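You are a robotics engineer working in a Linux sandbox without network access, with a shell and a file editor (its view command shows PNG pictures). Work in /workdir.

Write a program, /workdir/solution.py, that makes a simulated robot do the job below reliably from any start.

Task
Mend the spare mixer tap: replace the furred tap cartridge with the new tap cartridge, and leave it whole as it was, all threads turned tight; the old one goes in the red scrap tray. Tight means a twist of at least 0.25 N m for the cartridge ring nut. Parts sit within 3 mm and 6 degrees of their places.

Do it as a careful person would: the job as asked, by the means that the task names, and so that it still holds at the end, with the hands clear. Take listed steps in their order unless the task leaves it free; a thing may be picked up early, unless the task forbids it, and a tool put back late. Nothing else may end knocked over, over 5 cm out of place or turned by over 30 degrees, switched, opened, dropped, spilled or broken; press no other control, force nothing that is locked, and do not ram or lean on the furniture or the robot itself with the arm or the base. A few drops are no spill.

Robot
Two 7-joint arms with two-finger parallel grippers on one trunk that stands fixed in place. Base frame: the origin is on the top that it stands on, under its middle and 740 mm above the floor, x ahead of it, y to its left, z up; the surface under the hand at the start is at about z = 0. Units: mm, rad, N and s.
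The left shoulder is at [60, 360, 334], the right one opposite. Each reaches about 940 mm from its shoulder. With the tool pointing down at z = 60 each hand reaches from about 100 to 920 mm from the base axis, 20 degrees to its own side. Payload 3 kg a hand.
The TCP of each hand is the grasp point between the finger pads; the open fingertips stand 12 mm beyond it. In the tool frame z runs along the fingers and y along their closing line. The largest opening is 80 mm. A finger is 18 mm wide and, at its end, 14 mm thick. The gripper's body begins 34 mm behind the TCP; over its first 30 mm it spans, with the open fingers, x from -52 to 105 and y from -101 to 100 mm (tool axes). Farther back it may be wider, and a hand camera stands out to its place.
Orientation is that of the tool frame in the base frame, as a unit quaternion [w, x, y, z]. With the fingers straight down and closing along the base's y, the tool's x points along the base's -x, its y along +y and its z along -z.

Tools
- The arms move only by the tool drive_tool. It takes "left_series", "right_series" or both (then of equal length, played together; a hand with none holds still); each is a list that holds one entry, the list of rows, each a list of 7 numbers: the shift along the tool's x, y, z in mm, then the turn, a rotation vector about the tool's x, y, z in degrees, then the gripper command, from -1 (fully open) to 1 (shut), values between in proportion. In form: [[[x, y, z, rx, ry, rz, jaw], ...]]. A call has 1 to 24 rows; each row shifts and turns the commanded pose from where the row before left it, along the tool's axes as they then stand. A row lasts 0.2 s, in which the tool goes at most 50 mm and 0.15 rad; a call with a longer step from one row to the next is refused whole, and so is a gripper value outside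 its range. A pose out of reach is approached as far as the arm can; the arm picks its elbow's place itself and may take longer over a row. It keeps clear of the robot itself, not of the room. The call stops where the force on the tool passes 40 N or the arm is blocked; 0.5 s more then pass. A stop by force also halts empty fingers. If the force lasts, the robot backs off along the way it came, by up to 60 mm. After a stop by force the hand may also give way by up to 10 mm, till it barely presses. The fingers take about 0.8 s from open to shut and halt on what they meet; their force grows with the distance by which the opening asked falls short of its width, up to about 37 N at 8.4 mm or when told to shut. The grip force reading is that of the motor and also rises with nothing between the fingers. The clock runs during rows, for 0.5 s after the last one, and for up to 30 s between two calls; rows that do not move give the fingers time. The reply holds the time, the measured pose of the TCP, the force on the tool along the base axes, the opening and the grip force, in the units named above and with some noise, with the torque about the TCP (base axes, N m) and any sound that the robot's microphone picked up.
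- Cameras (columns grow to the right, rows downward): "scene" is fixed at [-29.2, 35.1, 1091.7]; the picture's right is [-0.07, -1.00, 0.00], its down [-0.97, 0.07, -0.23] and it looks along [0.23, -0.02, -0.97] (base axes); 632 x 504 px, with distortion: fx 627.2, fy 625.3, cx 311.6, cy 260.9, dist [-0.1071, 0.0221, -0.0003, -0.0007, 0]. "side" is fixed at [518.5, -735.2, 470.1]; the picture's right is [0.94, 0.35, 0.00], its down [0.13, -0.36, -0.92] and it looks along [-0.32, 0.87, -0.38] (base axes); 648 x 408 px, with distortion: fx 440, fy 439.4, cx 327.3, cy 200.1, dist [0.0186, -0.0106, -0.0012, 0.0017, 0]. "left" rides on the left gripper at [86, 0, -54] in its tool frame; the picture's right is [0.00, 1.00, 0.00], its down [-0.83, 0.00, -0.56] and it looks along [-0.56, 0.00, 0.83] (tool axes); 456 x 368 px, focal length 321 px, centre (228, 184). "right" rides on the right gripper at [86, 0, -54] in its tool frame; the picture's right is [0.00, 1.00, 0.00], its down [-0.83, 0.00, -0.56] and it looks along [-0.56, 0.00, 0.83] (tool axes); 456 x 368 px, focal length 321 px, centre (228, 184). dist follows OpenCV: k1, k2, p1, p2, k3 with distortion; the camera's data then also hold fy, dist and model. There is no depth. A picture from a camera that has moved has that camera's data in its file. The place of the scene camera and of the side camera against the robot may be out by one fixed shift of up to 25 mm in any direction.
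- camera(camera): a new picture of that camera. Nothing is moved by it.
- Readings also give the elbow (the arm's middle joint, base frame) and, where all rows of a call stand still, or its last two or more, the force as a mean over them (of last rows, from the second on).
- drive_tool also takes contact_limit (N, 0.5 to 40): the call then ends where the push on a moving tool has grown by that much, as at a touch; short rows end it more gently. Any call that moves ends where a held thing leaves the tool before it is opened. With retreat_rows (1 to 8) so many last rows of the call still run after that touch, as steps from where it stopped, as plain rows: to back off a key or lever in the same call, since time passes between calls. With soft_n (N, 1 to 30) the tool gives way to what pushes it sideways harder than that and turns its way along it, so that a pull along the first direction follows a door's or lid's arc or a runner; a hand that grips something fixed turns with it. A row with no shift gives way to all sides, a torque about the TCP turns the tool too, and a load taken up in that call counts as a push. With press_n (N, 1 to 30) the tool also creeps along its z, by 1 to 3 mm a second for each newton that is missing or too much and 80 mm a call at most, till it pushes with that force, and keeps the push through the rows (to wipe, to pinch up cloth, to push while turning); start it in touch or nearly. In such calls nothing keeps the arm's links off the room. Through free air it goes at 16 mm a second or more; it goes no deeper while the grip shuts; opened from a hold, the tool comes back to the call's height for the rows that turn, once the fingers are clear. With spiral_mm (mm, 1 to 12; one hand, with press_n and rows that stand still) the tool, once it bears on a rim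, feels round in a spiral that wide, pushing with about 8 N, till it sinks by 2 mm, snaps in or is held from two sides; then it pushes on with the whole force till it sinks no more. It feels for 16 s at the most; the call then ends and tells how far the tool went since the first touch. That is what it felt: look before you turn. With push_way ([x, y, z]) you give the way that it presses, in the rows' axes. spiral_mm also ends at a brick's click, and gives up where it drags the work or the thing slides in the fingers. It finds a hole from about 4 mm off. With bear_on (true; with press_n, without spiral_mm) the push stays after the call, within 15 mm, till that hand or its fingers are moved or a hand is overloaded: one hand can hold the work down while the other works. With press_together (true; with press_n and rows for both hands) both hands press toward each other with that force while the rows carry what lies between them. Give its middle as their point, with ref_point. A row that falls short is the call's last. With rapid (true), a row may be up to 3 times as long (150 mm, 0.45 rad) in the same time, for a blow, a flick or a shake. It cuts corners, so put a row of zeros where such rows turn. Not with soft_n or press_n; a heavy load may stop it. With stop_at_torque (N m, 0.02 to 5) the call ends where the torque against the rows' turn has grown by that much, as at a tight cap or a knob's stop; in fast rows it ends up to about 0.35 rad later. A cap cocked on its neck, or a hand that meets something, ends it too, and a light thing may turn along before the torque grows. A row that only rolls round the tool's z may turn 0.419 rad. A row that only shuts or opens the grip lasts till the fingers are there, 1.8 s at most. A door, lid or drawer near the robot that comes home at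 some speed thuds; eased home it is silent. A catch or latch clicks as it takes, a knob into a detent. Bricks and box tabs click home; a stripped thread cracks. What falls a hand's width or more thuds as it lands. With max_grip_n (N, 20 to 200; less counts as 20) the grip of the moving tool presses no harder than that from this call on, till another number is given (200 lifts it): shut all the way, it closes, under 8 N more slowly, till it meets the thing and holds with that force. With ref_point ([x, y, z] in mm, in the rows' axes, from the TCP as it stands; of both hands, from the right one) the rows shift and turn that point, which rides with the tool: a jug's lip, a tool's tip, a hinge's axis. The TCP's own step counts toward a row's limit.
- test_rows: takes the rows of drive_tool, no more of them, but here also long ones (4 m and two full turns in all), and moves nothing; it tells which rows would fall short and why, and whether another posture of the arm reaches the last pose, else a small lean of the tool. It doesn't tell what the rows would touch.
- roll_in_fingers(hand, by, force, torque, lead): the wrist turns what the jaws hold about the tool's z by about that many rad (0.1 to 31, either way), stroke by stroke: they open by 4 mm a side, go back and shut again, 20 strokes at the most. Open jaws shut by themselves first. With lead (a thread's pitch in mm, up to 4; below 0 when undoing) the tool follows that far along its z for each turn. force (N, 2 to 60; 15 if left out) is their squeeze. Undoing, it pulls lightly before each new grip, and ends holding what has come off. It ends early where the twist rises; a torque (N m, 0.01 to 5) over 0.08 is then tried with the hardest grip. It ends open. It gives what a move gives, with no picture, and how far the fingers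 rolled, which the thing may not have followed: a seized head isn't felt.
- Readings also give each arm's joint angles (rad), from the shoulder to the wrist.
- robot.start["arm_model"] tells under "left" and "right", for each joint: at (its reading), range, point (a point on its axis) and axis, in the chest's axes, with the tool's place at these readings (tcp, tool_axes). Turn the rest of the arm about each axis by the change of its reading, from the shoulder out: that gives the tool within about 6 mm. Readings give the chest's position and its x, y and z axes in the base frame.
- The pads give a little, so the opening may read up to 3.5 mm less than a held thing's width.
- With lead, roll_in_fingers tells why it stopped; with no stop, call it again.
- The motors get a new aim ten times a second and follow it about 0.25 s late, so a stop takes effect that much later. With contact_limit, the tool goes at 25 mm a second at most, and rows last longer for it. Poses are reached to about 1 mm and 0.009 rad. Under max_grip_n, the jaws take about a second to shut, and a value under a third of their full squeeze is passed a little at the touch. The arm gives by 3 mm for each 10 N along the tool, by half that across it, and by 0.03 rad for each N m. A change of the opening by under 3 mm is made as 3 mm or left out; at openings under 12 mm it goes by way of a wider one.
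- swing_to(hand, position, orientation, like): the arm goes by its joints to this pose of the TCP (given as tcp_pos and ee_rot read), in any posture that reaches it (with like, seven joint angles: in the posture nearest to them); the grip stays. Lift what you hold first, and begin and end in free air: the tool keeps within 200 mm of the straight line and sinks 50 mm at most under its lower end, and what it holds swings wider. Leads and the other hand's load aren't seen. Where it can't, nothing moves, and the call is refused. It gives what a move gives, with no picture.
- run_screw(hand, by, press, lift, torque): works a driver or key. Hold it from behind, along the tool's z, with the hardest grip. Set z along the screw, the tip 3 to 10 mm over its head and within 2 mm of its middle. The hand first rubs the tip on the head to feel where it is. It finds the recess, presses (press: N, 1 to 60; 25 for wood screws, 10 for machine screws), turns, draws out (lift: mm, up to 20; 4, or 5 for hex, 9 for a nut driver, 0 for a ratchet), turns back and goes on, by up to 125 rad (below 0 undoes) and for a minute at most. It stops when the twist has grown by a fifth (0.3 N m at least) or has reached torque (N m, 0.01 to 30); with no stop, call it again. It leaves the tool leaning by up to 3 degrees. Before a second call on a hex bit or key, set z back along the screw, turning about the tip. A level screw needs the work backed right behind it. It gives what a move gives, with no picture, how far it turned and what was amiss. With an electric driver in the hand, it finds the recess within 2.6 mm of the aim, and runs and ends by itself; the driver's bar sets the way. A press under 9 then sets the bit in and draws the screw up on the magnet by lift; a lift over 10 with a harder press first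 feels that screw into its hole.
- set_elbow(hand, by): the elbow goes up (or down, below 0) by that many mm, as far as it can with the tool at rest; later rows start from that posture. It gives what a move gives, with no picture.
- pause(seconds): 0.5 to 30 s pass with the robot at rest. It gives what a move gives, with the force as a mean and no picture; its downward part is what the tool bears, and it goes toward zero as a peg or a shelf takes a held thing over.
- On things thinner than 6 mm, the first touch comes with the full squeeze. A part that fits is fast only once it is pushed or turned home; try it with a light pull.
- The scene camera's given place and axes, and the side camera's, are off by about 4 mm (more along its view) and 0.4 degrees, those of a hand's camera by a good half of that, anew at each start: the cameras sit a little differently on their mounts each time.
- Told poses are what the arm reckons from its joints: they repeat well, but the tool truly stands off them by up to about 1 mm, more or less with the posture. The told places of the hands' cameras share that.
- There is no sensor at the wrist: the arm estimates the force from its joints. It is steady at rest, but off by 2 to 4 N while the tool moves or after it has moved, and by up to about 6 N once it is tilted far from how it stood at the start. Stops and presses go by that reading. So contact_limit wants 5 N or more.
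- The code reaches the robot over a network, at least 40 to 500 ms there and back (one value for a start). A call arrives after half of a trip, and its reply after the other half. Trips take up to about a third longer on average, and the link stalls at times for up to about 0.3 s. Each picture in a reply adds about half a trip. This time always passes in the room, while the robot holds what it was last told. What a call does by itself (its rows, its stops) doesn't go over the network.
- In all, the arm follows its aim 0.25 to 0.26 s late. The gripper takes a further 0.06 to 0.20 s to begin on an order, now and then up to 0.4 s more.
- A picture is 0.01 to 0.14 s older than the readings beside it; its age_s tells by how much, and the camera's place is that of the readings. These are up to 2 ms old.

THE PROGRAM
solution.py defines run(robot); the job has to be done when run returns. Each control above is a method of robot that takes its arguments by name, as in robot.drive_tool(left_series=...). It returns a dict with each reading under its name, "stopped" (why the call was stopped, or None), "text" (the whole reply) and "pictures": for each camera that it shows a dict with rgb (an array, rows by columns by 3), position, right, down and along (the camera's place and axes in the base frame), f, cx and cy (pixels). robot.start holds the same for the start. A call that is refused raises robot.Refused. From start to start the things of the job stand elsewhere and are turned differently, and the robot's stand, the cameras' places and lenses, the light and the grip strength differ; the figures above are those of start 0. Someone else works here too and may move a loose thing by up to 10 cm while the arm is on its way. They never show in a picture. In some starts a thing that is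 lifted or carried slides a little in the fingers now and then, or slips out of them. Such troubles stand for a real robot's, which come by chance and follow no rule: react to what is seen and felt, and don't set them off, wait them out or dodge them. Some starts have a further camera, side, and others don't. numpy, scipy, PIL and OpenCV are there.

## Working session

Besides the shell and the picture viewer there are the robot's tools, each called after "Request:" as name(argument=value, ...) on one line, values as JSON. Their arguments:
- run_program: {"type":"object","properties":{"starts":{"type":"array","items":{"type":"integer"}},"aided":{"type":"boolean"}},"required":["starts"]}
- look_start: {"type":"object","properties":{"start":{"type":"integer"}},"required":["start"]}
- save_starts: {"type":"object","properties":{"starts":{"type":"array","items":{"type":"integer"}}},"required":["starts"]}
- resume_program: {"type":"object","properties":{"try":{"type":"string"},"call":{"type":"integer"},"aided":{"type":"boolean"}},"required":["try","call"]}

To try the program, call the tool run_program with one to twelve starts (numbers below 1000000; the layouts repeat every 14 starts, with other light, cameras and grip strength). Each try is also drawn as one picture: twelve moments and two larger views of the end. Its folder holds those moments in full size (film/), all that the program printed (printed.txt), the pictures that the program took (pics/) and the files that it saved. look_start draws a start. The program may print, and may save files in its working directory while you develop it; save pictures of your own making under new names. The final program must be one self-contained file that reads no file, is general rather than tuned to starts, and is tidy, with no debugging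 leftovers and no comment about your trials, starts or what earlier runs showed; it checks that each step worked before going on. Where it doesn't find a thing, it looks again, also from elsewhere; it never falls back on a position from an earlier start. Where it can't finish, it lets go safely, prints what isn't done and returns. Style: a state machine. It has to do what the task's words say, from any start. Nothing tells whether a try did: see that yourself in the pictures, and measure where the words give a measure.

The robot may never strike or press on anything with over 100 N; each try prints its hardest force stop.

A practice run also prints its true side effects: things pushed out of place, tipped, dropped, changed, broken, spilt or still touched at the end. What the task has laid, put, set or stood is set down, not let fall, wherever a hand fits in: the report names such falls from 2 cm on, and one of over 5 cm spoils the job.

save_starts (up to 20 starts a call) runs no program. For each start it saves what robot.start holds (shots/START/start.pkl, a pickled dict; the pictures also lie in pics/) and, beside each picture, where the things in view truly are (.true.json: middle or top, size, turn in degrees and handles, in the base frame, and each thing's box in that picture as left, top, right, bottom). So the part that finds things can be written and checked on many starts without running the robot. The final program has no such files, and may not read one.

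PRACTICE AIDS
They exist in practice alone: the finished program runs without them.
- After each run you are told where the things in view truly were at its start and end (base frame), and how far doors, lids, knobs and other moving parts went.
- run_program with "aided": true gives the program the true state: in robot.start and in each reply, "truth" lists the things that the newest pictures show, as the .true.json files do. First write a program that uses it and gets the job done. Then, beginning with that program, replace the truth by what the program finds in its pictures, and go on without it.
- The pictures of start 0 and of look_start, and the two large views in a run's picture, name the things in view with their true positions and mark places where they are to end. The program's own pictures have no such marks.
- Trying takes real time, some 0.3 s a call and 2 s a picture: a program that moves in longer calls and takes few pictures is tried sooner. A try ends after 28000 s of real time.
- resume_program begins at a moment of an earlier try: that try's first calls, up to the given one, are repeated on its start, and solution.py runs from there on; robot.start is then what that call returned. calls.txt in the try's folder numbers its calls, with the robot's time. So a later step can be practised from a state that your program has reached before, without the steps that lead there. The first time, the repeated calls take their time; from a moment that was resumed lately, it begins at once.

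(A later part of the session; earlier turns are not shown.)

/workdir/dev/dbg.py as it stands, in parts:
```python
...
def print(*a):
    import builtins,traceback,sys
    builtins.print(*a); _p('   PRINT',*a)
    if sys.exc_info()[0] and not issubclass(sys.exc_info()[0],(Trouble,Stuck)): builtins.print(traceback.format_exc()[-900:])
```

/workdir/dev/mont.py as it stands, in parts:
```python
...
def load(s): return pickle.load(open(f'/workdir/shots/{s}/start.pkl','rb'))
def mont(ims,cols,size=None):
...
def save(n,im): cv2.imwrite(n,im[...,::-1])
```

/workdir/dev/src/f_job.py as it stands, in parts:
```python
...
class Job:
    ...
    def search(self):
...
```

Request:
run_program(starts=[126,127,137,141,151,128,129,130,131,132,133,134], aided=false)

```text
start 126: the program ran to its end; ended at 20 s after 15 calls; force stops 0; side effects: none; picture: runs/073_start126/film.png
truly, at the start (base frame, mm): new tap cartridge middle [171.0, -4.0, 34.0], turned -99.0 degrees; cartridge ring nut middle [260.0, 240.0, 96.0], turned -180.0 degrees; mixer lever middle [260.0, 274.0, 129.0], turned -180.0 degrees; scrap dish top [255.0, -260.0, 4.0], turned -90.0 degrees; hobby tool box lid middle [684.0, 590.0, 167.0], turned to -0.0 degrees (shut 0.0, open 105.0); leaflet middle [572.0, 45.0, 133.0], turned -94.0 degrees; hobby tool box middle [685.0, 590.0, 62.0], turned -90.0 degrees; third socket switch middle [809.0, -305.0, 287.0], turned to -7.0 degrees (shut -7.0, open 7.0); fourth socket switch middle [809.0, -335.0, 287.0], turned to 7.0 degrees (shut -7.0, open 7.0)
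truly, at the end (base frame, mm): new tap cartridge middle [171.0, -4.0, 34.0], turned -99.0 degrees; cartridge ring nut middle [260.0, 240.0, 96.0], turned -180.0 degrees; mixer lever middle [260.0, 274.0, 129.0], turned -180.0 degrees; scrap dish top [255.0, -260.0, 4.0], turned -90.0 degrees; hobby tool box lid middle [684.0, 590.0, 167.0], turned to -0.0 degrees (shut 0.0, open 105.0); fourth socket switch middle [809.0, -335.0, 287.0], turned to 7.0 degrees (shut -7.0, open 7.0); third socket switch middle [809.0, -305.0, 287.0], turned to -7.0 degrees (shut -7.0, open 7.0)
truly, parts that move: hobby tool box lid turns from 0 (shut) to 105 (open) degrees: -0 at the start, -0 to -0 on the way, -0 at the end; third socket switch turns from -7 (shut) to 7 (open) degrees: -7 at the start, -7 to -7 on the way, -7 at the end; fourth socket switch turns from -7 (shut) to 7 (open) degrees: 7 at the start, 7 to 7 on the way, 7 at the end
Giving up: the tap cannot be made out from close by.
Not done: the old cartridge is not in the tray; the new cartridge is not fitted; the ring nut is not fitted; the lever is not fitted

start 127: the program ran to its end; ended at 542 s after 360 calls; force stops 0; side effects: none; picture: runs/073_start127/film.png
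truly, at the start (base frame, mm): new tap cartridge middle [250.0, 476.0, 34.0], turned -90.0 degrees; cartridge ring nut middle [354.0, 339.0, 96.0], turned 135.0 degrees; mixer lever middle [377.0, 363.0, 129.0], turned 135.0 degrees; scrap dish top [162.0, 190.0, 4.0], turned 37.0 degrees; leaflet middle [380.0, 26.0, 133.0], turned -134.0 degrees; hobby tool box lid middle [901.0, 287.0, 167.0], turned to -0.0 degrees (shut 0.0, open 105.0)
truly, at the end (base frame, mm): new tap cartridge middle [353.0, 339.0, 95.0], turned -45.0 degrees; cartridge ring nut middle [354.0, 339.0, 96.0], turned -120.0 degrees; mixer lever middle [377.0, 364.0, 129.0], turned 137.0 degrees; furred tap cartridge middle [166.0, 204.0, 38.0], turned 43.0 degrees; scrap dish top [162.0, 190.0, 4.0], turned 37.0 degrees; leaflet middle [380.0, 26.0, 133.0], turned -134.0 degrees; third socket switch middle [356.0, -434.0, 287.0], turned to -7.0 degrees (shut -7.0, open 7.0); fourth socket switch middle [335.0, -455.0, 287.0], turned to 7.0 degrees (shut -7.0, open 7.0)
truly, parts that move: hobby tool box lid turns from 0 (shut) to 105 (open) degrees: -0 at the start, -0 to -0 on the way, -0 at the end; third socket switch turns from -7 (shut) to 7 (open) degrees: -7 at the start, -7 to -7 on the way, -7 at the end; fourth socket switch turns from -7 (shut) to 7 (open) degrees: 7 at the start, 7 to 7 on the way, 7 at the end
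Looking for the new cartridge.
The tap has its new cartridge, and the old one is in the scrap tray.

start 137: the program ran to its end; ended at 530 s after 364 calls; force stops 0; side effects: none; picture: runs/073_start137/film.png
truly, at the start (base frame, mm): new tap cartridge middle [280.0, 215.0, 34.0], turned -126.0 degrees; cartridge ring nut middle [354.0, 339.0, 96.0], turned 135.0 degrees; mixer lever middle [377.0, 363.0, 129.0], turned 135.0 degrees; scrap dish top [158.0, 157.0, 4.0], turned -112.0 degrees; leaflet middle [417.0, 32.0, 133.0], turned -151.0 degrees
truly, at the end (base frame, mm): new tap cartridge middle [354.0, 339.0, 95.0], turned -81.0 degrees; cartridge ring nut middle [354.0, 339.0, 96.0], turned -100.0 degrees; mixer lever middle [378.0, 363.0, 129.0], turned 134.0 degrees; furred tap cartridge middle [161.0, 157.0, 38.0], turned 92.0 degrees; scrap dish top [158.0, 157.0, 4.0], turned -112.0 degrees; leaflet middle [417.0, 32.0, 133.0], turned -151.0 degrees; third socket switch middle [356.0, -434.0, 287.0], turned to -7.0 degrees (shut -7.0, open 7.0); fourth socket switch middle [335.0, -455.0, 287.0], turned to 7.0 degrees (shut -7.0, open 7.0)
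truly, parts that move: third socket switch turns from -7 (shut) to 7 (open) degrees: -7 at the start, -7 to -7 on the way, -7 at the end; fourth socket switch turns from -7 (shut) to 7 (open) degrees: 7 at the start, 7 to 7 on the way, 7 at the end; hobby tool box lid turns from 0 (shut) to 105 (open) degrees: -0 at the start, -0 to -0 on the way, -0 at the end
The tap has its new cartridge, and the old one is in the scrap tray.

start 141: the program ran to its end; ended at 638 s after 374 calls; force stops 0; side effects: none; picture: runs/073_start141/film.png
truly, at the start (base frame, mm): new tap cartridge middle [250.0, 476.0, 34.0], turned -90.0 degrees; cartridge ring nut middle [354.0, 339.0, 96.0], turned 135.0 degrees; mixer lever middle [377.0, 363.0, 129.0], turned 135.0 degrees; scrap dish top [162.0, 190.0, 4.0], turned 37.0 degrees; leaflet middle [380.0, 26.0, 133.0], turned -134.0 degrees
truly, at the end (base frame, mm): new tap cartridge middle [354.0, 340.0, 95.0], turned 3.0 degrees; cartridge ring nut middle [354.0, 339.0, 96.0], turned -129.0 degrees; mixer lever middle [378.0, 363.0, 129.0], turned 135.0 degrees; furred tap cartridge middle [167.0, 202.0, 38.0], turned 46.0 degrees; scrap dish top [162.0, 190.0, 4.0], turned 37.0 degrees; third socket switch middle [356.0, -434.0, 287.0], turned to -7.0 degrees (shut -7.0, open 7.0); fourth socket switch middle [335.0, -455.0, 287.0], turned to 7.0 degrees (shut -7.0, open 7.0); leaflet middle [380.0, 26.0, 133.0], turned -134.0 degrees
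truly, parts that move: third socket switch turns from -7 (shut) to 7 (open) degrees: -7 at the start, -7 to -7 on the way, -7 at the end; fourth socket switch turns from -7 (shut) to 7 (open) degrees: 7 at the start, 7 to 7 on the way, 7 at the end; hobby tool box lid turns from 0 (shut) to 105 (open) degrees: -0 at the start, -0 to -0 on the way, -0 at the end
mount: the part has slipped
Looking for the lever.
The tap has its new cartridge, and the old one is in the scrap tray.

start 151: the program ran to its end; ended at 543 s after 357 calls; force stops 0; side effects: none; picture: runs/073_start151/film.png
truly, at the start (base frame, mm): new tap cartridge middle [280.0, 215.0, 34.0], turned -126.0 degrees; cartridge ring nut middle [354.0, 339.0, 96.0], turned 135.0 degrees; mixer lever middle [377.0, 363.0, 129.0], turned 135.0 degrees; scrap dish top [158.0, 157.0, 4.0], turned -112.0 degrees; leaflet middle [417.0, 32.0, 133.0], turned -151.0 degrees
truly, at the end (base frame, mm): new tap cartridge middle [354.0, 339.0, 95.0], turned -66.0 degrees; cartridge ring nut middle [354.0, 339.0, 97.0], turned -169.0 degrees; mixer lever middle [377.0, 364.0, 129.0], turned 136.0 degrees; furred tap cartridge middle [157.0, 164.0, 38.0], turned 75.0 degrees; scrap dish top [158.0, 157.0, 4.0], turned -112.0 degrees; leaflet middle [417.0, 32.0, 133.0], turned -151.0 degrees; third socket switch middle [356.0, -434.0, 287.0], turned to -7.0 degrees (shut -7.0, open 7.0); fourth socket switch middle [335.0, -455.0, 287.0], turned to 7.0 degrees (shut -7.0, open 7.0)
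truly, parts that move: third socket switch turns from -7 (shut) to 7 (open) degrees: -7 at the start, -7 to -7 on the way, -7 at the end; fourth socket switch turns from -7 (shut) to 7 (open) degrees: 7 at the start, 7 to 7 on the way, 7 at the end; hobby tool box lid turns from 0 (shut) to 105 (open) degrees: -0 at the start, -0 to -0 on the way, -0 at the end
Looking for the ring nut.
The tap has its new cartridge, and the old one is in the scrap tray.

start 128: the program ran to its end; ended at 774 s after 474 calls; force stops 0; side effects: none; picture: runs/073_start128/film.png
truly, at the start (base frame, mm): new tap cartridge middle [336.0, 303.0, 34.0], turned -82.0 degrees; cartridge ring nut middle [210.0, 290.0, 96.0], turned 180.0 degrees; mixer lever middle [210.0, 324.0, 129.0], turned 180.0 degrees; scrap dish top [205.0, -210.0, 4.0], turned -90.0 degrees; leaflet middle [547.0, 103.0, 133.0], turned -82.0 degrees; third socket switch middle [758.0, -255.0, 287.0], turned to -7.0 degrees (shut -7.0, open 7.0); hobby tool box lid middle [634.0, 640.0, 167.0], turned to -0.0 degrees (shut 0.0, open 105.0); fourth socket switch middle [758.0, -285.0, 287.0], turned to 7.0 degrees (shut -7.0, open 7.0)
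truly, at the end (base frame, mm): new tap cartridge middle [211.0, 290.0, 95.0], turned -159.0 degrees; cartridge ring nut middle [210.0, 290.0, 96.0], turned -154.0 degrees; mixer lever middle [210.0, 324.0, 129.0], turned -180.0 degrees; furred tap cartridge middle [195.0, -217.0, 38.0], turned 120.0 degrees; scrap dish top [205.0, -210.0, 4.0], turned -90.0 degrees; fourth socket switch middle [758.0, -285.0, 287.0], turned to 7.0 degrees (shut -7.0, open 7.0); third socket switch middle [758.0, -255.0, 287.0], turned to -7.0 degrees (shut -7.0, open 7.0)
truly, parts that move: third socket switch turns from -7 (shut) to 7 (open) degrees: -7 at the start, -7 to -7 on the way, -7 at the end; hobby tool box lid turns from 0 (shut) to 105 (open) degrees: -0 at the start, -0 to -0 on the way, -0 at the end; fourth socket switch turns from -7 (shut) to 7 (open) degrees: 7 at the start, 7 to 7 on the way, 7 at the end
fetch: the part has slipped
Looking for the lever.
The tap has its new cartridge, and the old one is in the scrap tray.

start 129: the program ran to its end; ended at 661 s after 414 calls; force stops 0; side effects: none; picture: runs/073_start129/film.png
truly, at the start (base frame, mm): new tap cartridge middle [148.0, 132.0, 34.0], turned -26.0 degrees; cartridge ring nut middle [210.0, 290.0, 96.0], turned 180.0 degrees; mixer lever middle [210.0, 324.0, 129.0], turned 180.0 degrees; scrap dish top [205.0, -210.0, 4.0], turned -90.0 degrees; leaflet middle [515.0, 194.0, 133.0], turned -78.0 degrees; hobby tool box lid middle [634.0, 640.0, 167.0], turned to -0.0 degrees (shut 0.0, open 105.0)
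truly, at the end (base frame, mm): new tap cartridge middle [210.0, 290.0, 95.0], turned 19.0 degrees; cartridge ring nut middle [210.0, 290.0, 96.0], turned -140.0 degrees; mixer lever middle [210.0, 324.0, 129.0], turned 180.0 degrees; furred tap cartridge middle [195.0, -223.0, 38.0], turned 114.0 degrees; scrap dish top [205.0, -210.0, 4.0], turned -90.0 degrees; fourth socket switch middle [758.0, -285.0, 287.0], turned to 7.0 degrees (shut -7.0, open 7.0); third socket switch middle [758.0, -255.0, 287.0], turned to -7.0 degrees (shut -7.0, open 7.0)
truly, parts that move: hobby tool box lid turns from 0 (shut) to 105 (open) degrees: -0 at the start, -0 to -0 on the way, -0 at the end; third socket switch turns from -7 (shut) to 7 (open) degrees: -7 at the start, -7 to -7 on the way, -7 at the end; fourth socket switch turns from -7 (shut) to 7 (open) degrees: 7 at the start, 7 to 7 on the way, 7 at the end
The tap has its new cartridge, and the old one is in the scrap tray.

start 130: the program ran to its end; ended at 705 s after 419 calls; force stops 0; side effects: none; picture: runs/073_start130/film.png
truly, at the start (base frame, mm): new tap cartridge middle [216.0, 175.0, 34.0], turned -125.0 degrees; cartridge ring nut middle [210.0, 290.0, 96.0], turned -180.0 degrees; mixer lever middle [210.0, 324.0, 129.0], turned -180.0 degrees; scrap dish top [205.0, -210.0, 4.0], turned -90.0 degrees; leaflet middle [576.0, 159.0, 133.0], turned -79.0 degrees; hobby tool box lid middle [634.0, 640.0, 167.0], turned to -0.0 degrees (shut 0.0, open 105.0); third socket switch middle [759.0, -255.0, 287.0], turned to -7.0 degrees (shut -7.0, open 7.0)
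truly, at the end (base frame, mm): new tap cartridge middle [209.0, 290.0, 95.0], turned -78.0 degrees; cartridge ring nut middle [210.0, 290.0, 97.0], turned -129.0 degrees; mixer lever middle [210.0, 324.0, 129.0], turned 180.0 degrees; furred tap cartridge middle [197.0, -216.0, 38.0], turned 114.0 degrees; scrap dish top [205.0, -210.0, 4.0], turned -90.0 degrees; fourth socket switch middle [759.0, -285.0, 287.0], turned to 7.0 degrees (shut -7.0, open 7.0); third socket switch middle [759.0, -255.0, 287.0], turned to -7.0 degrees (shut -7.0, open 7.0)
truly, parts that move: hobby tool box lid turns from 0 (shut) to 105 (open) degrees: -0 at the start, -0 to -0 on the way, -0 at the end; third socket switch turns from -7 (shut) to 7 (open) degrees: -7 at the start, -7 to -7 on the way, -7 at the end; fourth socket switch turns from -7 (shut) to 7 (open) degrees: 7 at the start, 7 to 7 on the way, 7 at the end
The tap has its new cartridge, and the old one is in the scrap tray.

start 131: the program ran to its end; ended at 711 s after 381 calls; force stops 0; side effects: none; picture: runs/073_start131/film.png
truly, at the start (base frame, mm): new tap cartridge middle [128.0, 31.0, 34.0], turned 96.0 degrees; cartridge ring nut middle [260.0, 240.0, 96.0], turned 180.0 degrees; mixer lever middle [260.0, 274.0, 129.0], turned 180.0 degrees; scrap dish top [255.0, -260.0, 4.0], turned -90.0 degrees; leaflet middle [632.0, 127.0, 133.0], turned -105.0 degrees; hobby tool box lid middle [684.0, 590.0, 167.0], turned to -0.0 degrees (shut 0.0, open 105.0)
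truly, at the end (base frame, mm): new tap cartridge middle [260.0, 240.0, 95.0], turned 82.0 degrees; cartridge ring nut middle [260.0, 240.0, 96.0], turned -60.0 degrees; mixer lever middle [260.0, 274.0, 129.0], turned -180.0 degrees; furred tap cartridge middle [247.0, -262.0, 38.0], turned 139.0 degrees; scrap dish top [255.0, -260.0, 4.0], turned -90.0 degrees; fourth socket switch middle [808.0, -335.0, 287.0], turned to 7.0 degrees (shut -7.0, open 7.0); third socket switch middle [808.0, -305.0, 287.0], turned to -7.0 degrees (shut -7.0, open 7.0)
truly, parts that move: hobby tool box lid turns from 0 (shut) to 105 (open) degrees: -0 at the start, -0 to -0 on the way, -0 at the end; third socket switch turns from -7 (shut) to 7 (open) degrees: -7 at the start, -7 to -7 on the way, -7 at the end; fourth socket switch turns from -7 (shut) to 7 (open) degrees: 7 at the start, 7 to 7 on the way, 7 at the end
park: the part has slipped
Looking for the new cartridge.
The tap has its new cartridge, and the old one is in the scrap tray.

start 132: the program ran to its end; ended at 502 s after 323 calls; force stops 0; side effects: none; picture: runs/073_start132/film.png
truly, at the start (base frame, mm): new tap cartridge middle [193.0, -54.0, 34.0], turned -52.0 degrees; cartridge ring nut middle [260.0, 140.0, 96.0], turned 180.0 degrees; mixer lever middle [260.0, 174.0, 129.0], turned 180.0 degrees; scrap dish top [255.0, -360.0, 4.0], turned -90.0 degrees; hobby tool box lid middle [684.0, 490.0, 167.0], turned to -0.0 degrees (shut 0.0, open 105.0); third socket switch middle [808.0, -405.0, 287.0], turned to -7.0 degrees (shut -7.0, open 7.0); fourth socket switch middle [808.0, -435.0, 287.0], turned to 7.0 degrees (shut -7.0, open 7.0); hobby tool box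 middle [685.0, 490.0, 62.0], turned -90.0 degrees; leaflet middle [564.0, 36.0, 133.0], turned -98.0 degrees
truly, at the end (base frame, mm): new tap cartridge middle [260.0, 139.0, 95.0], turned -5.0 degrees; cartridge ring nut middle [260.0, 140.0, 97.0], turned -76.0 degrees; mixer lever middle [260.0, 174.0, 130.0], turned 180.0 degrees; furred tap cartridge middle [246.0, -364.0, 38.0], turned 112.0 degrees; scrap dish top [255.0, -360.0, 4.0], turned -90.0 degrees; fourth socket switch middle [808.0, -435.0, 287.0], turned to 7.0 degrees (shut -7.0, open 7.0); third socket switch middle [808.0, -405.0, 287.0], turned to -7.0 degrees (shut -7.0, open 7.0)
truly, parts that move: hobby tool box lid turns from 0 (shut) to 105 (open) degrees: -0 at the start, -0 to -0 on the way, -0 at the end; third socket switch turns from -7 (shut) to 7 (open) degrees: -7 at the start, -7 to -7 on the way, -7 at the end; fourth socket switch turns from -7 (shut) to 7 (open) degrees: 7 at the start, 7 to 7 on the way, 7 at the end
The tap has its new cartridge, and the old one is in the scrap tray.

start 133: the program ran to its end; ended at 528 s after 328 calls; force stops 0; side effects: none; picture: runs/073_start133/film.png
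truly, at the start (base frame, mm): new tap cartridge middle [103.0, 79.0, 34.0], turned 28.0 degrees; cartridge ring nut middle [260.0, 140.0, 96.0], turned -180.0 degrees; mixer lever middle [260.0, 174.0, 129.0], turned -180.0 degrees; scrap dish top [255.0, -360.0, 4.0], turned -90.0 degrees; leaflet middle [553.0, -47.0, 133.0], turned -87.0 degrees; hobby tool box lid middle [684.0, 490.0, 167.0], turned to -0.0 degrees (shut 0.0, open 105.0); third socket switch middle [809.0, -405.0, 287.0], turned to -7.0 degrees (shut -7.0, open 7.0); hobby tool box middle [685.0, 490.0, 62.0], turned -90.0 degrees; fourth socket switch middle [809.0, -435.0, 287.0], turned to 7.0 degrees (shut -7.0, open 7.0)
truly, at the end (base frame, mm): new tap cartridge middle [259.0, 140.0, 95.0], turned -106.0 degrees; cartridge ring nut middle [260.0, 140.0, 97.0], turned -58.0 degrees; mixer lever middle [260.0, 174.0, 129.0], turned 180.0 degrees; furred tap cartridge middle [237.0, -358.0, 38.0], turned 135.0 degrees; scrap dish top [255.0, -360.0, 4.0], turned -90.0 degrees; fourth socket switch middle [809.0, -435.0, 287.0], turned to 7.0 degrees (shut -7.0, open 7.0); third socket switch middle [809.0, -405.0, 287.0], turned to -7.0 degrees (shut -7.0, open 7.0)
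truly, parts that move: hobby tool box lid turns from 0 (shut) to 105 (open) degrees: -0 at the start, -0 to -0 on the way, -0 at the end; third socket switch turns from -7 (shut) to 7 (open) degrees: -7 at the start, -7 to -7 on the way, -7 at the end; fourth socket switch turns from -7 (shut) to 7 (open) degrees: 7 at the start, 7 to 7 on the way, 7 at the end
The tap has its new cartridge, and the old one is in the scrap tray.

start 134: the program ran to its end; ended at 543 s after 338 calls; force stops 0; side effects: none; picture: runs/073_start134/film.png
truly, at the start (base frame, mm): new tap cartridge middle [138.0, 120.0, 34.0], turned 155.0 degrees; cartridge ring nut middle [260.0, 240.0, 96.0], turned -180.0 degrees; mixer lever middle [260.0, 274.0, 129.0], turned -180.0 degrees; scrap dish top [255.0, -260.0, 4.0], turned -90.0 degrees; leaflet middle [560.0, 53.0, 133.0], turned -83.0 degrees; third socket switch middle [809.0, -305.0, 287.0], turned to -7.0 degrees (shut -7.0, open 7.0); fourth socket switch middle [809.0, -335.0, 287.0], turned to 7.0 degrees (shut -7.0, open 7.0); hobby tool box lid middle [684.0, 590.0, 167.0], turned to -0.0 degrees (shut 0.0, open 105.0)
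truly, at the end (base frame, mm): new tap cartridge middle [261.0, 240.0, 95.0], turned 154.0 degrees; cartridge ring nut middle [260.0, 240.0, 96.0], turned -64.0 degrees; mixer lever middle [260.0, 274.0, 129.0], turned -180.0 degrees; furred tap cartridge middle [248.0, -263.0, 38.0], turned 122.0 degrees; scrap dish top [255.0, -260.0, 4.0], turned -90.0 degrees; fourth socket switch middle [809.0, -335.0, 287.0], turned to 7.0 degrees (shut -7.0, open 7.0); third socket switch middle [809.0, -305.0, 287.0], turned to -7.0 degrees (shut -7.0, open 7.0)
truly, parts that move: third socket switch turns from -7 (shut) to 7 (open) degrees: -7 at the start, -7 to -7 on the way, -7 at the end; fourth socket switch turns from -7 (shut) to 7 (open) degrees: 7 at the start, 7 to 7 on the way, 7 at the end; hobby tool box lid turns from 0 (shut) to 105 (open) degrees: -0 at the start, -0 to -0 on the way, -0 at the end
The tap has its new cartridge, and the old one is in the scrap tray.
```

```bash
cd /workdir; cp solution.py dev/final_073.py; cat runs/073_start126/calls.txt; ls runs/073_start126/pics
```

```text
1 2.4 s test_rows
2 3.9 s drive_tool
3 4.8 s swing_to
4 5.0 s test_rows
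5 7.3 s drive_tool
6 8.5 s swing_to
7 8.8 s camera
8 10.2 s test_rows
9 10.4 s camera
10 10.7 s test_rows
11 13.3 s drive_tool
12 13.6 s camera
13 15.2 s test_rows
14 18.4 s drive_tool
15 19.5 s swing_to
000_left.json
000_left.png
000_right.json
000_right.png
000_scene.json
000_scene.png
000_side.json
000_side.png
008_scene.json
008_scene.png
010_right.json
010_right.png
013_right.json
013_right.png
```

View /workdir/runs/073_start126/film.png

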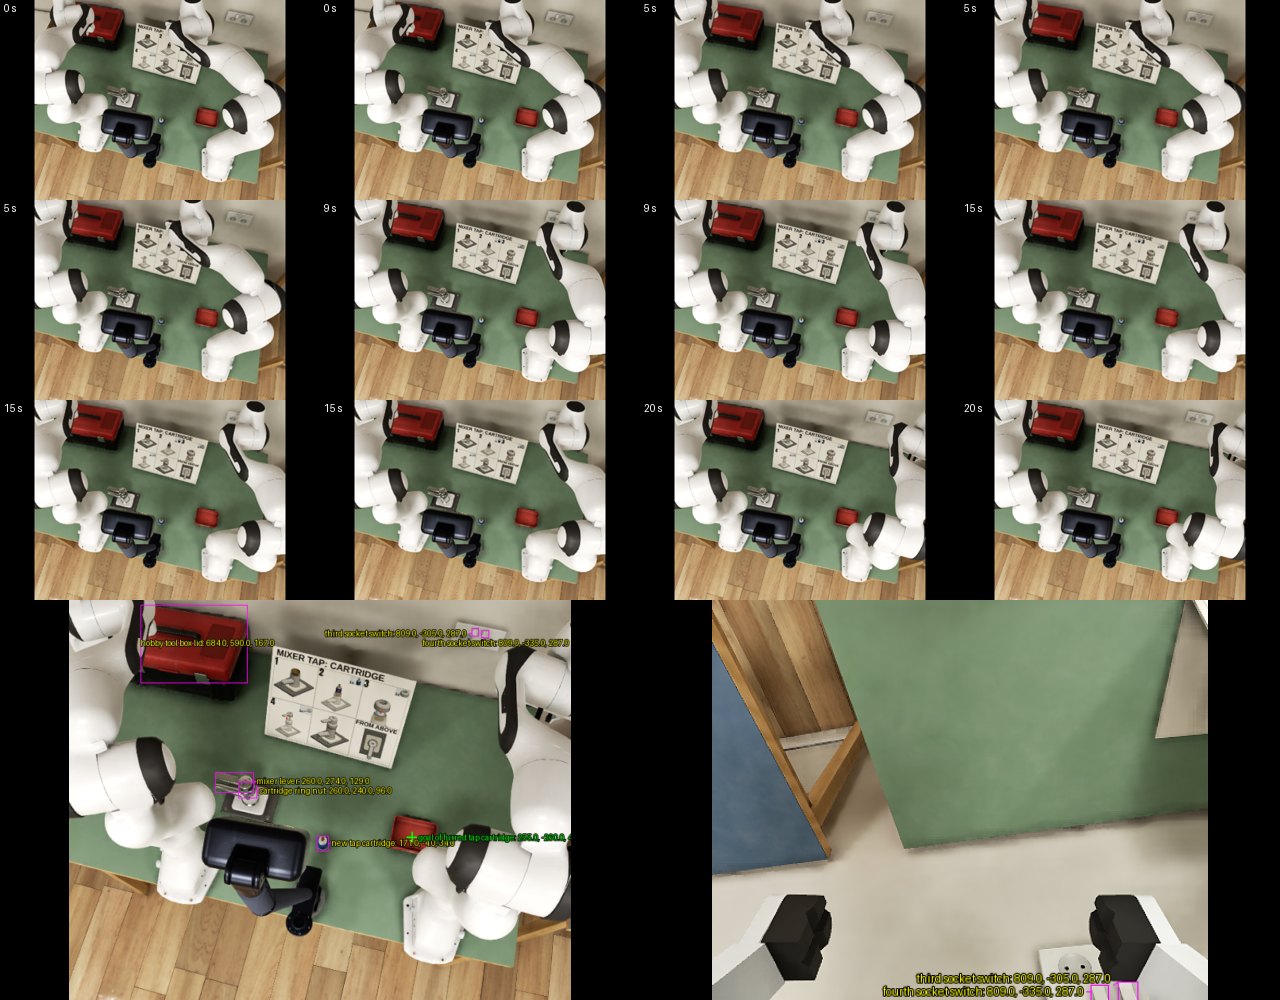

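```bash
cd /workdir; cat dev/mont.py; cat runs/073_start126/pics/008_scene.json; cat dev/replay.py | head -50; python3 - <<'E'
import sys; sys.path.insert(0,'/workdir/dev')
import cv2,numpy as np
from mont import mont,save
d='/workdir/runs/073_start126/pics/'
ims=[cv2.imread(d+n+'.png')[...,::-1] for n in('000_scene','008_scene','000_left','000_right','010_right','013_right')]
save('/workdir/dev/m1.png',mont(ims,3,(520,415)))
E
```

```text
import sys,pickle,numpy as np,cv2
def load(s): return pickle.load(open(f'/workdir/shots/{s}/start.pkl','rb'))
def mont(ims,cols,size=None):
    if size is None: size=(max(i.shape[1] for i in ims),max(i.shape[0] for i in ims))
    out=[]
    for i in ims:
        c=np.zeros((size[1],size[0],3),np.uint8)
        s=min(size[0]/i.shape[1],size[1]/i.shape[0])
        j=cv2.resize(i,None,fx=s,fy=s,interpolation=cv2.INTER_AREA if s<1 else cv2.INTER_CUBIC)
        c[:j.shape[0],:j.shape[1]]=j[:size[1],:size[0]]; out.append(c)
    while len(out)%cols: out.append(np.zeros_like(out[0]))
    return np.vstack([np.hstack(out[i:i+cols]) for i in range(0,len(out),cols)])
def save(n,im): cv2.imwrite(n,im[...,::-1])
{"position": [-250.2, -74.4, 1403.0], "right": [0.234, -0.9722, 0.0], "down": [-0.9055, -0.2179, -0.3641], "along": [0.354, 0.0852, -0.9314], "f": 627.2, "cx": 311.6, "cy": 260.9, "fy": 625.3, "dist": [-0.1071, 0.0221, -0.0003, -0.0007, 0], "model": "radial", "age_s": 0.042}"""replay a run's recorded replies through its own (or the present) program, up to call n; returns the Job"""
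import pickle,glob,cv2,numpy as np,os,sys
class End(BaseException): pass
def replay(run,n,own=True,quiet=True):
    d=glob.glob(f'/workdir/runs/{run}*')[0]; G={'__name__':'sol'}
    exec(open(d+'/solution.py' if own else '/workdir/solution.py').read(),G); G['OFFLINE']=True
    G['_p']=(lambda *a:None) if quiet else print
    f=open(d+'/replay.pkl','rb')
    class R:
        start=pickle.load(f); k=0
        class Refused(Exception): pass
        def __getattr__(s,name):
            def call(**kw):
                if s.k>=n:
                    if s.free: return {}
                    raise End
                nm,k0,r=pickle.load(f); s.k+=1
                assert nm==name,(s.k,nm,name)
                for p in r['pictures'].values(): p['rgb']=cv2.imdecode(p['rgb'],1)
                return r
            return call
    r=R(); r.free=False; jobs=[]; init=G['Job'].__init__
    def ini(s,robot): jobs.append(s); init(s,robot)
    G['Job'].__init__=ini
    try: G['run'](r)
    except End: pass
    r.free=True
    return jobs[0],G
```

View /workdir/dev/m1.png

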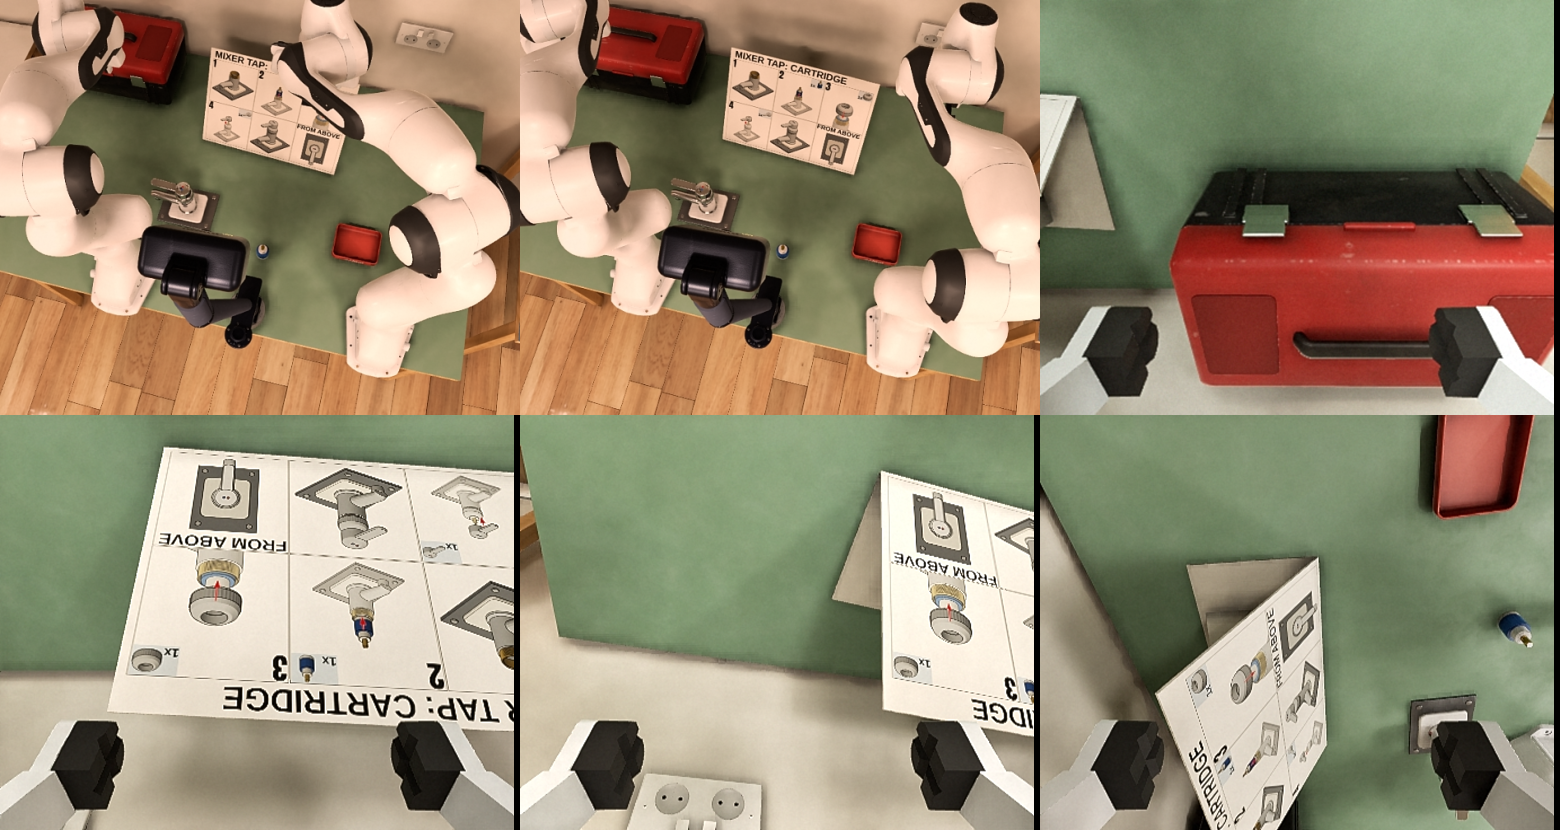

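```bash
cd /workdir; ls shots | sort -n | tr '\n' ' '; python3 - <<'E'
import json,glob,re,numpy as np
seen={}
for f in glob.glob('/workdir/shots/*/pics/*scene.json')+glob.glob('/workdir/runs/*/pics/000_scene.json'):
    s=int(re.search(r'(?:shots/|_start)(\d+)',f)[1]); seen[s]=json.load(open(f))
print(len(seen))
for s in sorted(seen,key=lambda s:(s%14,s)):
    j=seen[s]; print(s%14,s,np.round(j['position']).astype(int).tolist(),j['f'],end=' | ')
E
```

```text
0 1 2 3 4 5 6 7 8 9 10 11 12 13 14 15 16 17 18 19 20 21 22 23 24 25 26 27 28 29 30 31 32 33 34 35 36 37 38 39 40 41 42 43 44 45 46 47 48 49 50 51 52 53 117
0 0 [-29, 35, 1092] 627.2 | 0 14 [11, 86, 1125] 627.2 | 0 28 [60, 257, 1030] 517.1 | 0 42 [99, 136, 1131] 548.7 | 0 56 [35, 105, 1079] 564.9 | 0 70 [6, 133, 1020] 548.0 | 0 126 [-250, -74, 1403] 627.2 | 1 1 [120, 228, 1031] 615.5 | 1 15 [208, 159, 1039] 627.2 | 1 29 [164, -168, 1323] 627.2 | 1 43 [393, 177, 1068] 627.2 | 1 57 [279, 47, 995] 584.9 | 1 71 [199, 199, 1039] 627.2 | 1 99 [216, 48, 982] 485.7 | 1 113 [338, 163, 1408] 627.2 | 1 127 [322, -56, 1024] 524.9 | 1 141 [333, 391, 1034] 527.2 | 2 2 [173, -2, 1459] 627.2 | 2 16 [5, 112, 1082] 542.4 | 2 30 [122, 45, 1099] 580.2 | 2 44 [-135, -138, 1390] 627.2 | 2 58 [23, -21, 1062] 472.5 | 2 72 [347, 134, 1118] 550.0 | 2 100 [-41, -111, 1020] 386.9 | 2 114 [320, 244, 1116] 531.2 | 2 128 [24, -84, 1052] 366.3 | 3 3 [276, 100, 1126] 570.8 | 3 17 [-141, -106, 1396] 627.2 | 3 31 [23, -150, 1074] 429.1 | 3 45 [296, 137, 1125] 519.5 | 3 59 [221, 28, 1110] 566.9 | 3 73 [-28, 21, 1094] 627.2 | 3 101 [-71, 7, 1066] 627.2 | 3 115 [328, 192, 1124] 536.6 | 3 129 [-26, -137, 1027] 442.0 | 4 4 [-35, -115, 1046] 364.6 | 4 18 [32, 18, 1095] 532.0 | 4 32 [33, -90, 1090] 345.9 | 4 46 [-28, -81, 1062] 370.7 | 4 60 [139, 59, 1104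] 505.7 | 4 74 [3, -76, 1068] 358.6 | 4 102 [10, 52, 1081] 614.3 | 4 116 [123, 21, 1104] 426.7 | 4 130 [1, -85, 1023] 377.1 | 5 5 [-49, 105, 1074] 442.7 | 5 19 [55, 315, 1088] 582.3 | 5 33 [54, 151, 1119] 584.6 | 5 47 [-70, -44, 1063] 527.2 | 5 61 [84, 130, 1084] 558.6 | 5 75 [-44, -51, 1049] 493.8 | 5 103 [19, 128, 1103] 580.9 | 5 117 [-24, 44, 1108] 519.4 | 5 131 [18, 34, 1080] 488.3 | 6 6 [167, 59, 1083] 465.4 | 6 20 [38, -67, 1034] 586.2 | 6 34 [8, 126, 1096] 627.2 | 6 48 [-102, -62, 1028] 617.9 | 6 62 [210, -105, 1067] 486.2 | 6 76 [-46, -102, 990] 502.0 | 6 104 [-8, -57, 1047] 623.3 | 6 118 [186, -70, 1129] 557.2 | 6 132 [30, 211, 1076] 464.7 | 7 7 [-130, -146, 1035] 500.6 | 7 21 [-62, 49, 1053] 390.3 | 7 35 [-32, 167, 1056] 439.6 | 7 49 [-50, -65, 1106] 624.3 | 7 63 [-261, 116, 1442] 627.2 | 7 77 [-2, 70, 1066] 496.3 | 7 105 [-95, 59, 1158] 572.7 | 7 119 [-94, -4, 863] 357.8 | 7 133 [77, -18, 1154] 523.1 | 8 8 [14, -26, 1092] 610.9 | 8 22 [-100, -87, 1094] 581.6 | 8 36 [-90, -126, 1067] 547.2 | 8 50 [227, 228, 1117] 544.4 | 8 64 [-105, -20, 1085] 594.5 | 8 78 [-108, -125, 1070] 545.1 | 8 106 [-26, -77, 1114] 627.2 | 8 120 [-52, 2, 1077] 595.9 | 8 134 [-147, -126, 1395] 627.2 | 9 9 [-176, 163, 1315] 627.2 | 9 23 [4, 262, 983] 520.5 | 9 37 [75, 1, 1001] 431.8 | 9 51 [-25, 171, 964] 499.5 | 9 79 [67, 181, 1033] 462.8 | 9 107 [62, 265, 992] 627.2 | 9 121 [-39, 194, 967] 500.4 | 10 10 [114, 99, 1121] 535.8 | 10 24 [75, 133, 1084] 539.4 | 10 38 [18, 126, 1100] 591.0 | 10 52 [195, 174, 1084] 530.7 | 10 80 [-19, -12, 1098] 627.2 | 10 108 [-41, -14, 1018] 597.4 | 10 122 [-165, -45, 1384] 627.2 | 11 11 [342, 180, 992] 552.4 | 11 25 [232, 270, 1002] 547.2 | 11 39 [260, 137, 992] 627.2 | 11 53 [501, 485, 963] 627.2 | 11 67 [71, 233, 974] 509.5 | 11 81 [223, 207, 1023] 517.6 |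 11 109 [181, -21, 995] 578.2 | 11 123 [259, 211, 1011] 516.9 | 11 137 [117, 28, 944] 477.0 | 11 151 [365, 71, 974] 627.2 | 12 12 [179, 77, 1087] 546.9 | 12 26 [-41, 18, 1069] 531.3 | 12 40 [5, -122, 1030] 380.1 | 12 54 [-3, -72, 1039] 410.6 | 12 82 [3, 118, 1113] 600.0 | 12 124 [14, -64, 1045] 408.8 | 13 13 [-55, 113, 1078] 435.6 | 13 27 [-84, 76, 1112] 614.0 | 13 41 [27, 216, 1103] 627.2 | 13 55 [-6, 170, 1096] 549.6 | 13 83 [-17, 89, 1100] 569.2 | 13 111 [-6, -3, 1114] 582.0 | 13 125 [3, 97, 1137] 573.4 | 
```

Request:
save_starts(starts=[126])

```text
shots/126: start.pkl, pics/000_scene.true.json, pics/000_right.true.json, pics/000_left.true.json, pics/000_side.true.json
```

```bash
cd /workdir; ls; ls dev; ls dev/src; wc -l dev/src/*; cat dev/build.sh; cat runs/073_start126/printed.txt; cat runs/073_start126/calls.txt
```

```text
__pycache__
dev
pics
runs
shots
solution.py
start0
aft.py
build.sh
c.sh
calls.py
dbg.py
dims.pkl
dims2.pkl
drop.py
drop2.py
ed.py
final_061.py
final_073.py
hand.py
k1.py
kin.py
lat.py
lat2.py
lever.pkl
lg.py
lib0.py
lib1.py
log.py
m1.png
m2.png
m3.png
mk_mounts.py
mont.py
mounts.pkl
mounts3.pkl
p.py
pr.sh
pv.py
rb.py
rel.py
replay.py
s.sh
sh.py
snap.py
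spoil.py
spoil2.py
src
src_v1
src_v2
src_v3
src_v4
src_v5
src_v6
stub.py
t0.py
t1.py
t10.py
t11.py
t12.py
t13.py
t14.py
t15.py
t16.py
t17.py
t18.py
t19.py
t2.py
t20.py
t21.py
t22.py
t23.py
t24.py
t25.py
t26.py
t27.py
t28.py
t29.py
t3.py
t30.py
t31.py
t32.py
t33.py
t34.py
t35.py
t36.py
t37.py
t4.py
t40.py
t41.py
t42.py
t43.py
t44.py
t5.py
t6.py
t7.py
t8.py
t9.py
x1.py
x2.py
x3.py
x4.py
a_head.py
b_view.py
c_survey.py
d_parts.py
e_motion.py
f_job.py
  105 dev/src/a_head.py
  118 dev/src/b_view.py
   85 dev/src/c_survey.py
  263 dev/src/d_parts.py
  491 dev/src/e_motion.py
  897 dev/src/f_job.py
 1959 total
#!/bin/bash
# build.sh [extra dev files...]
cd /workdir; cat dev/src/[a-y]_*.py > solution.py; for f in "$@"; do cat $f >> solution.py; done; python3 -m py_compile solution.py && wc -l solution.py
Giving up: the tap cannot be made out from close by.
Not done: the old cartridge is not in the tray; the new cartridge is not fitted; the ring nut is not fitted; the lever is not fitted
1 2.4 s test_rows
2 3.9 s drive_tool
3 4.8 s swing_to
4 5.0 s test_rows
5 7.3 s drive_tool
6 8.5 s swing_to
7 8.8 s camera
8 10.2 s test_rows
9 10.4 s camera
10 10.7 s test_rows
11 13.3 s drive_tool
12 13.6 s camera
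13 15.2 s test_rows
14 18.4 s drive_tool
15 19.5 s swing_to
```

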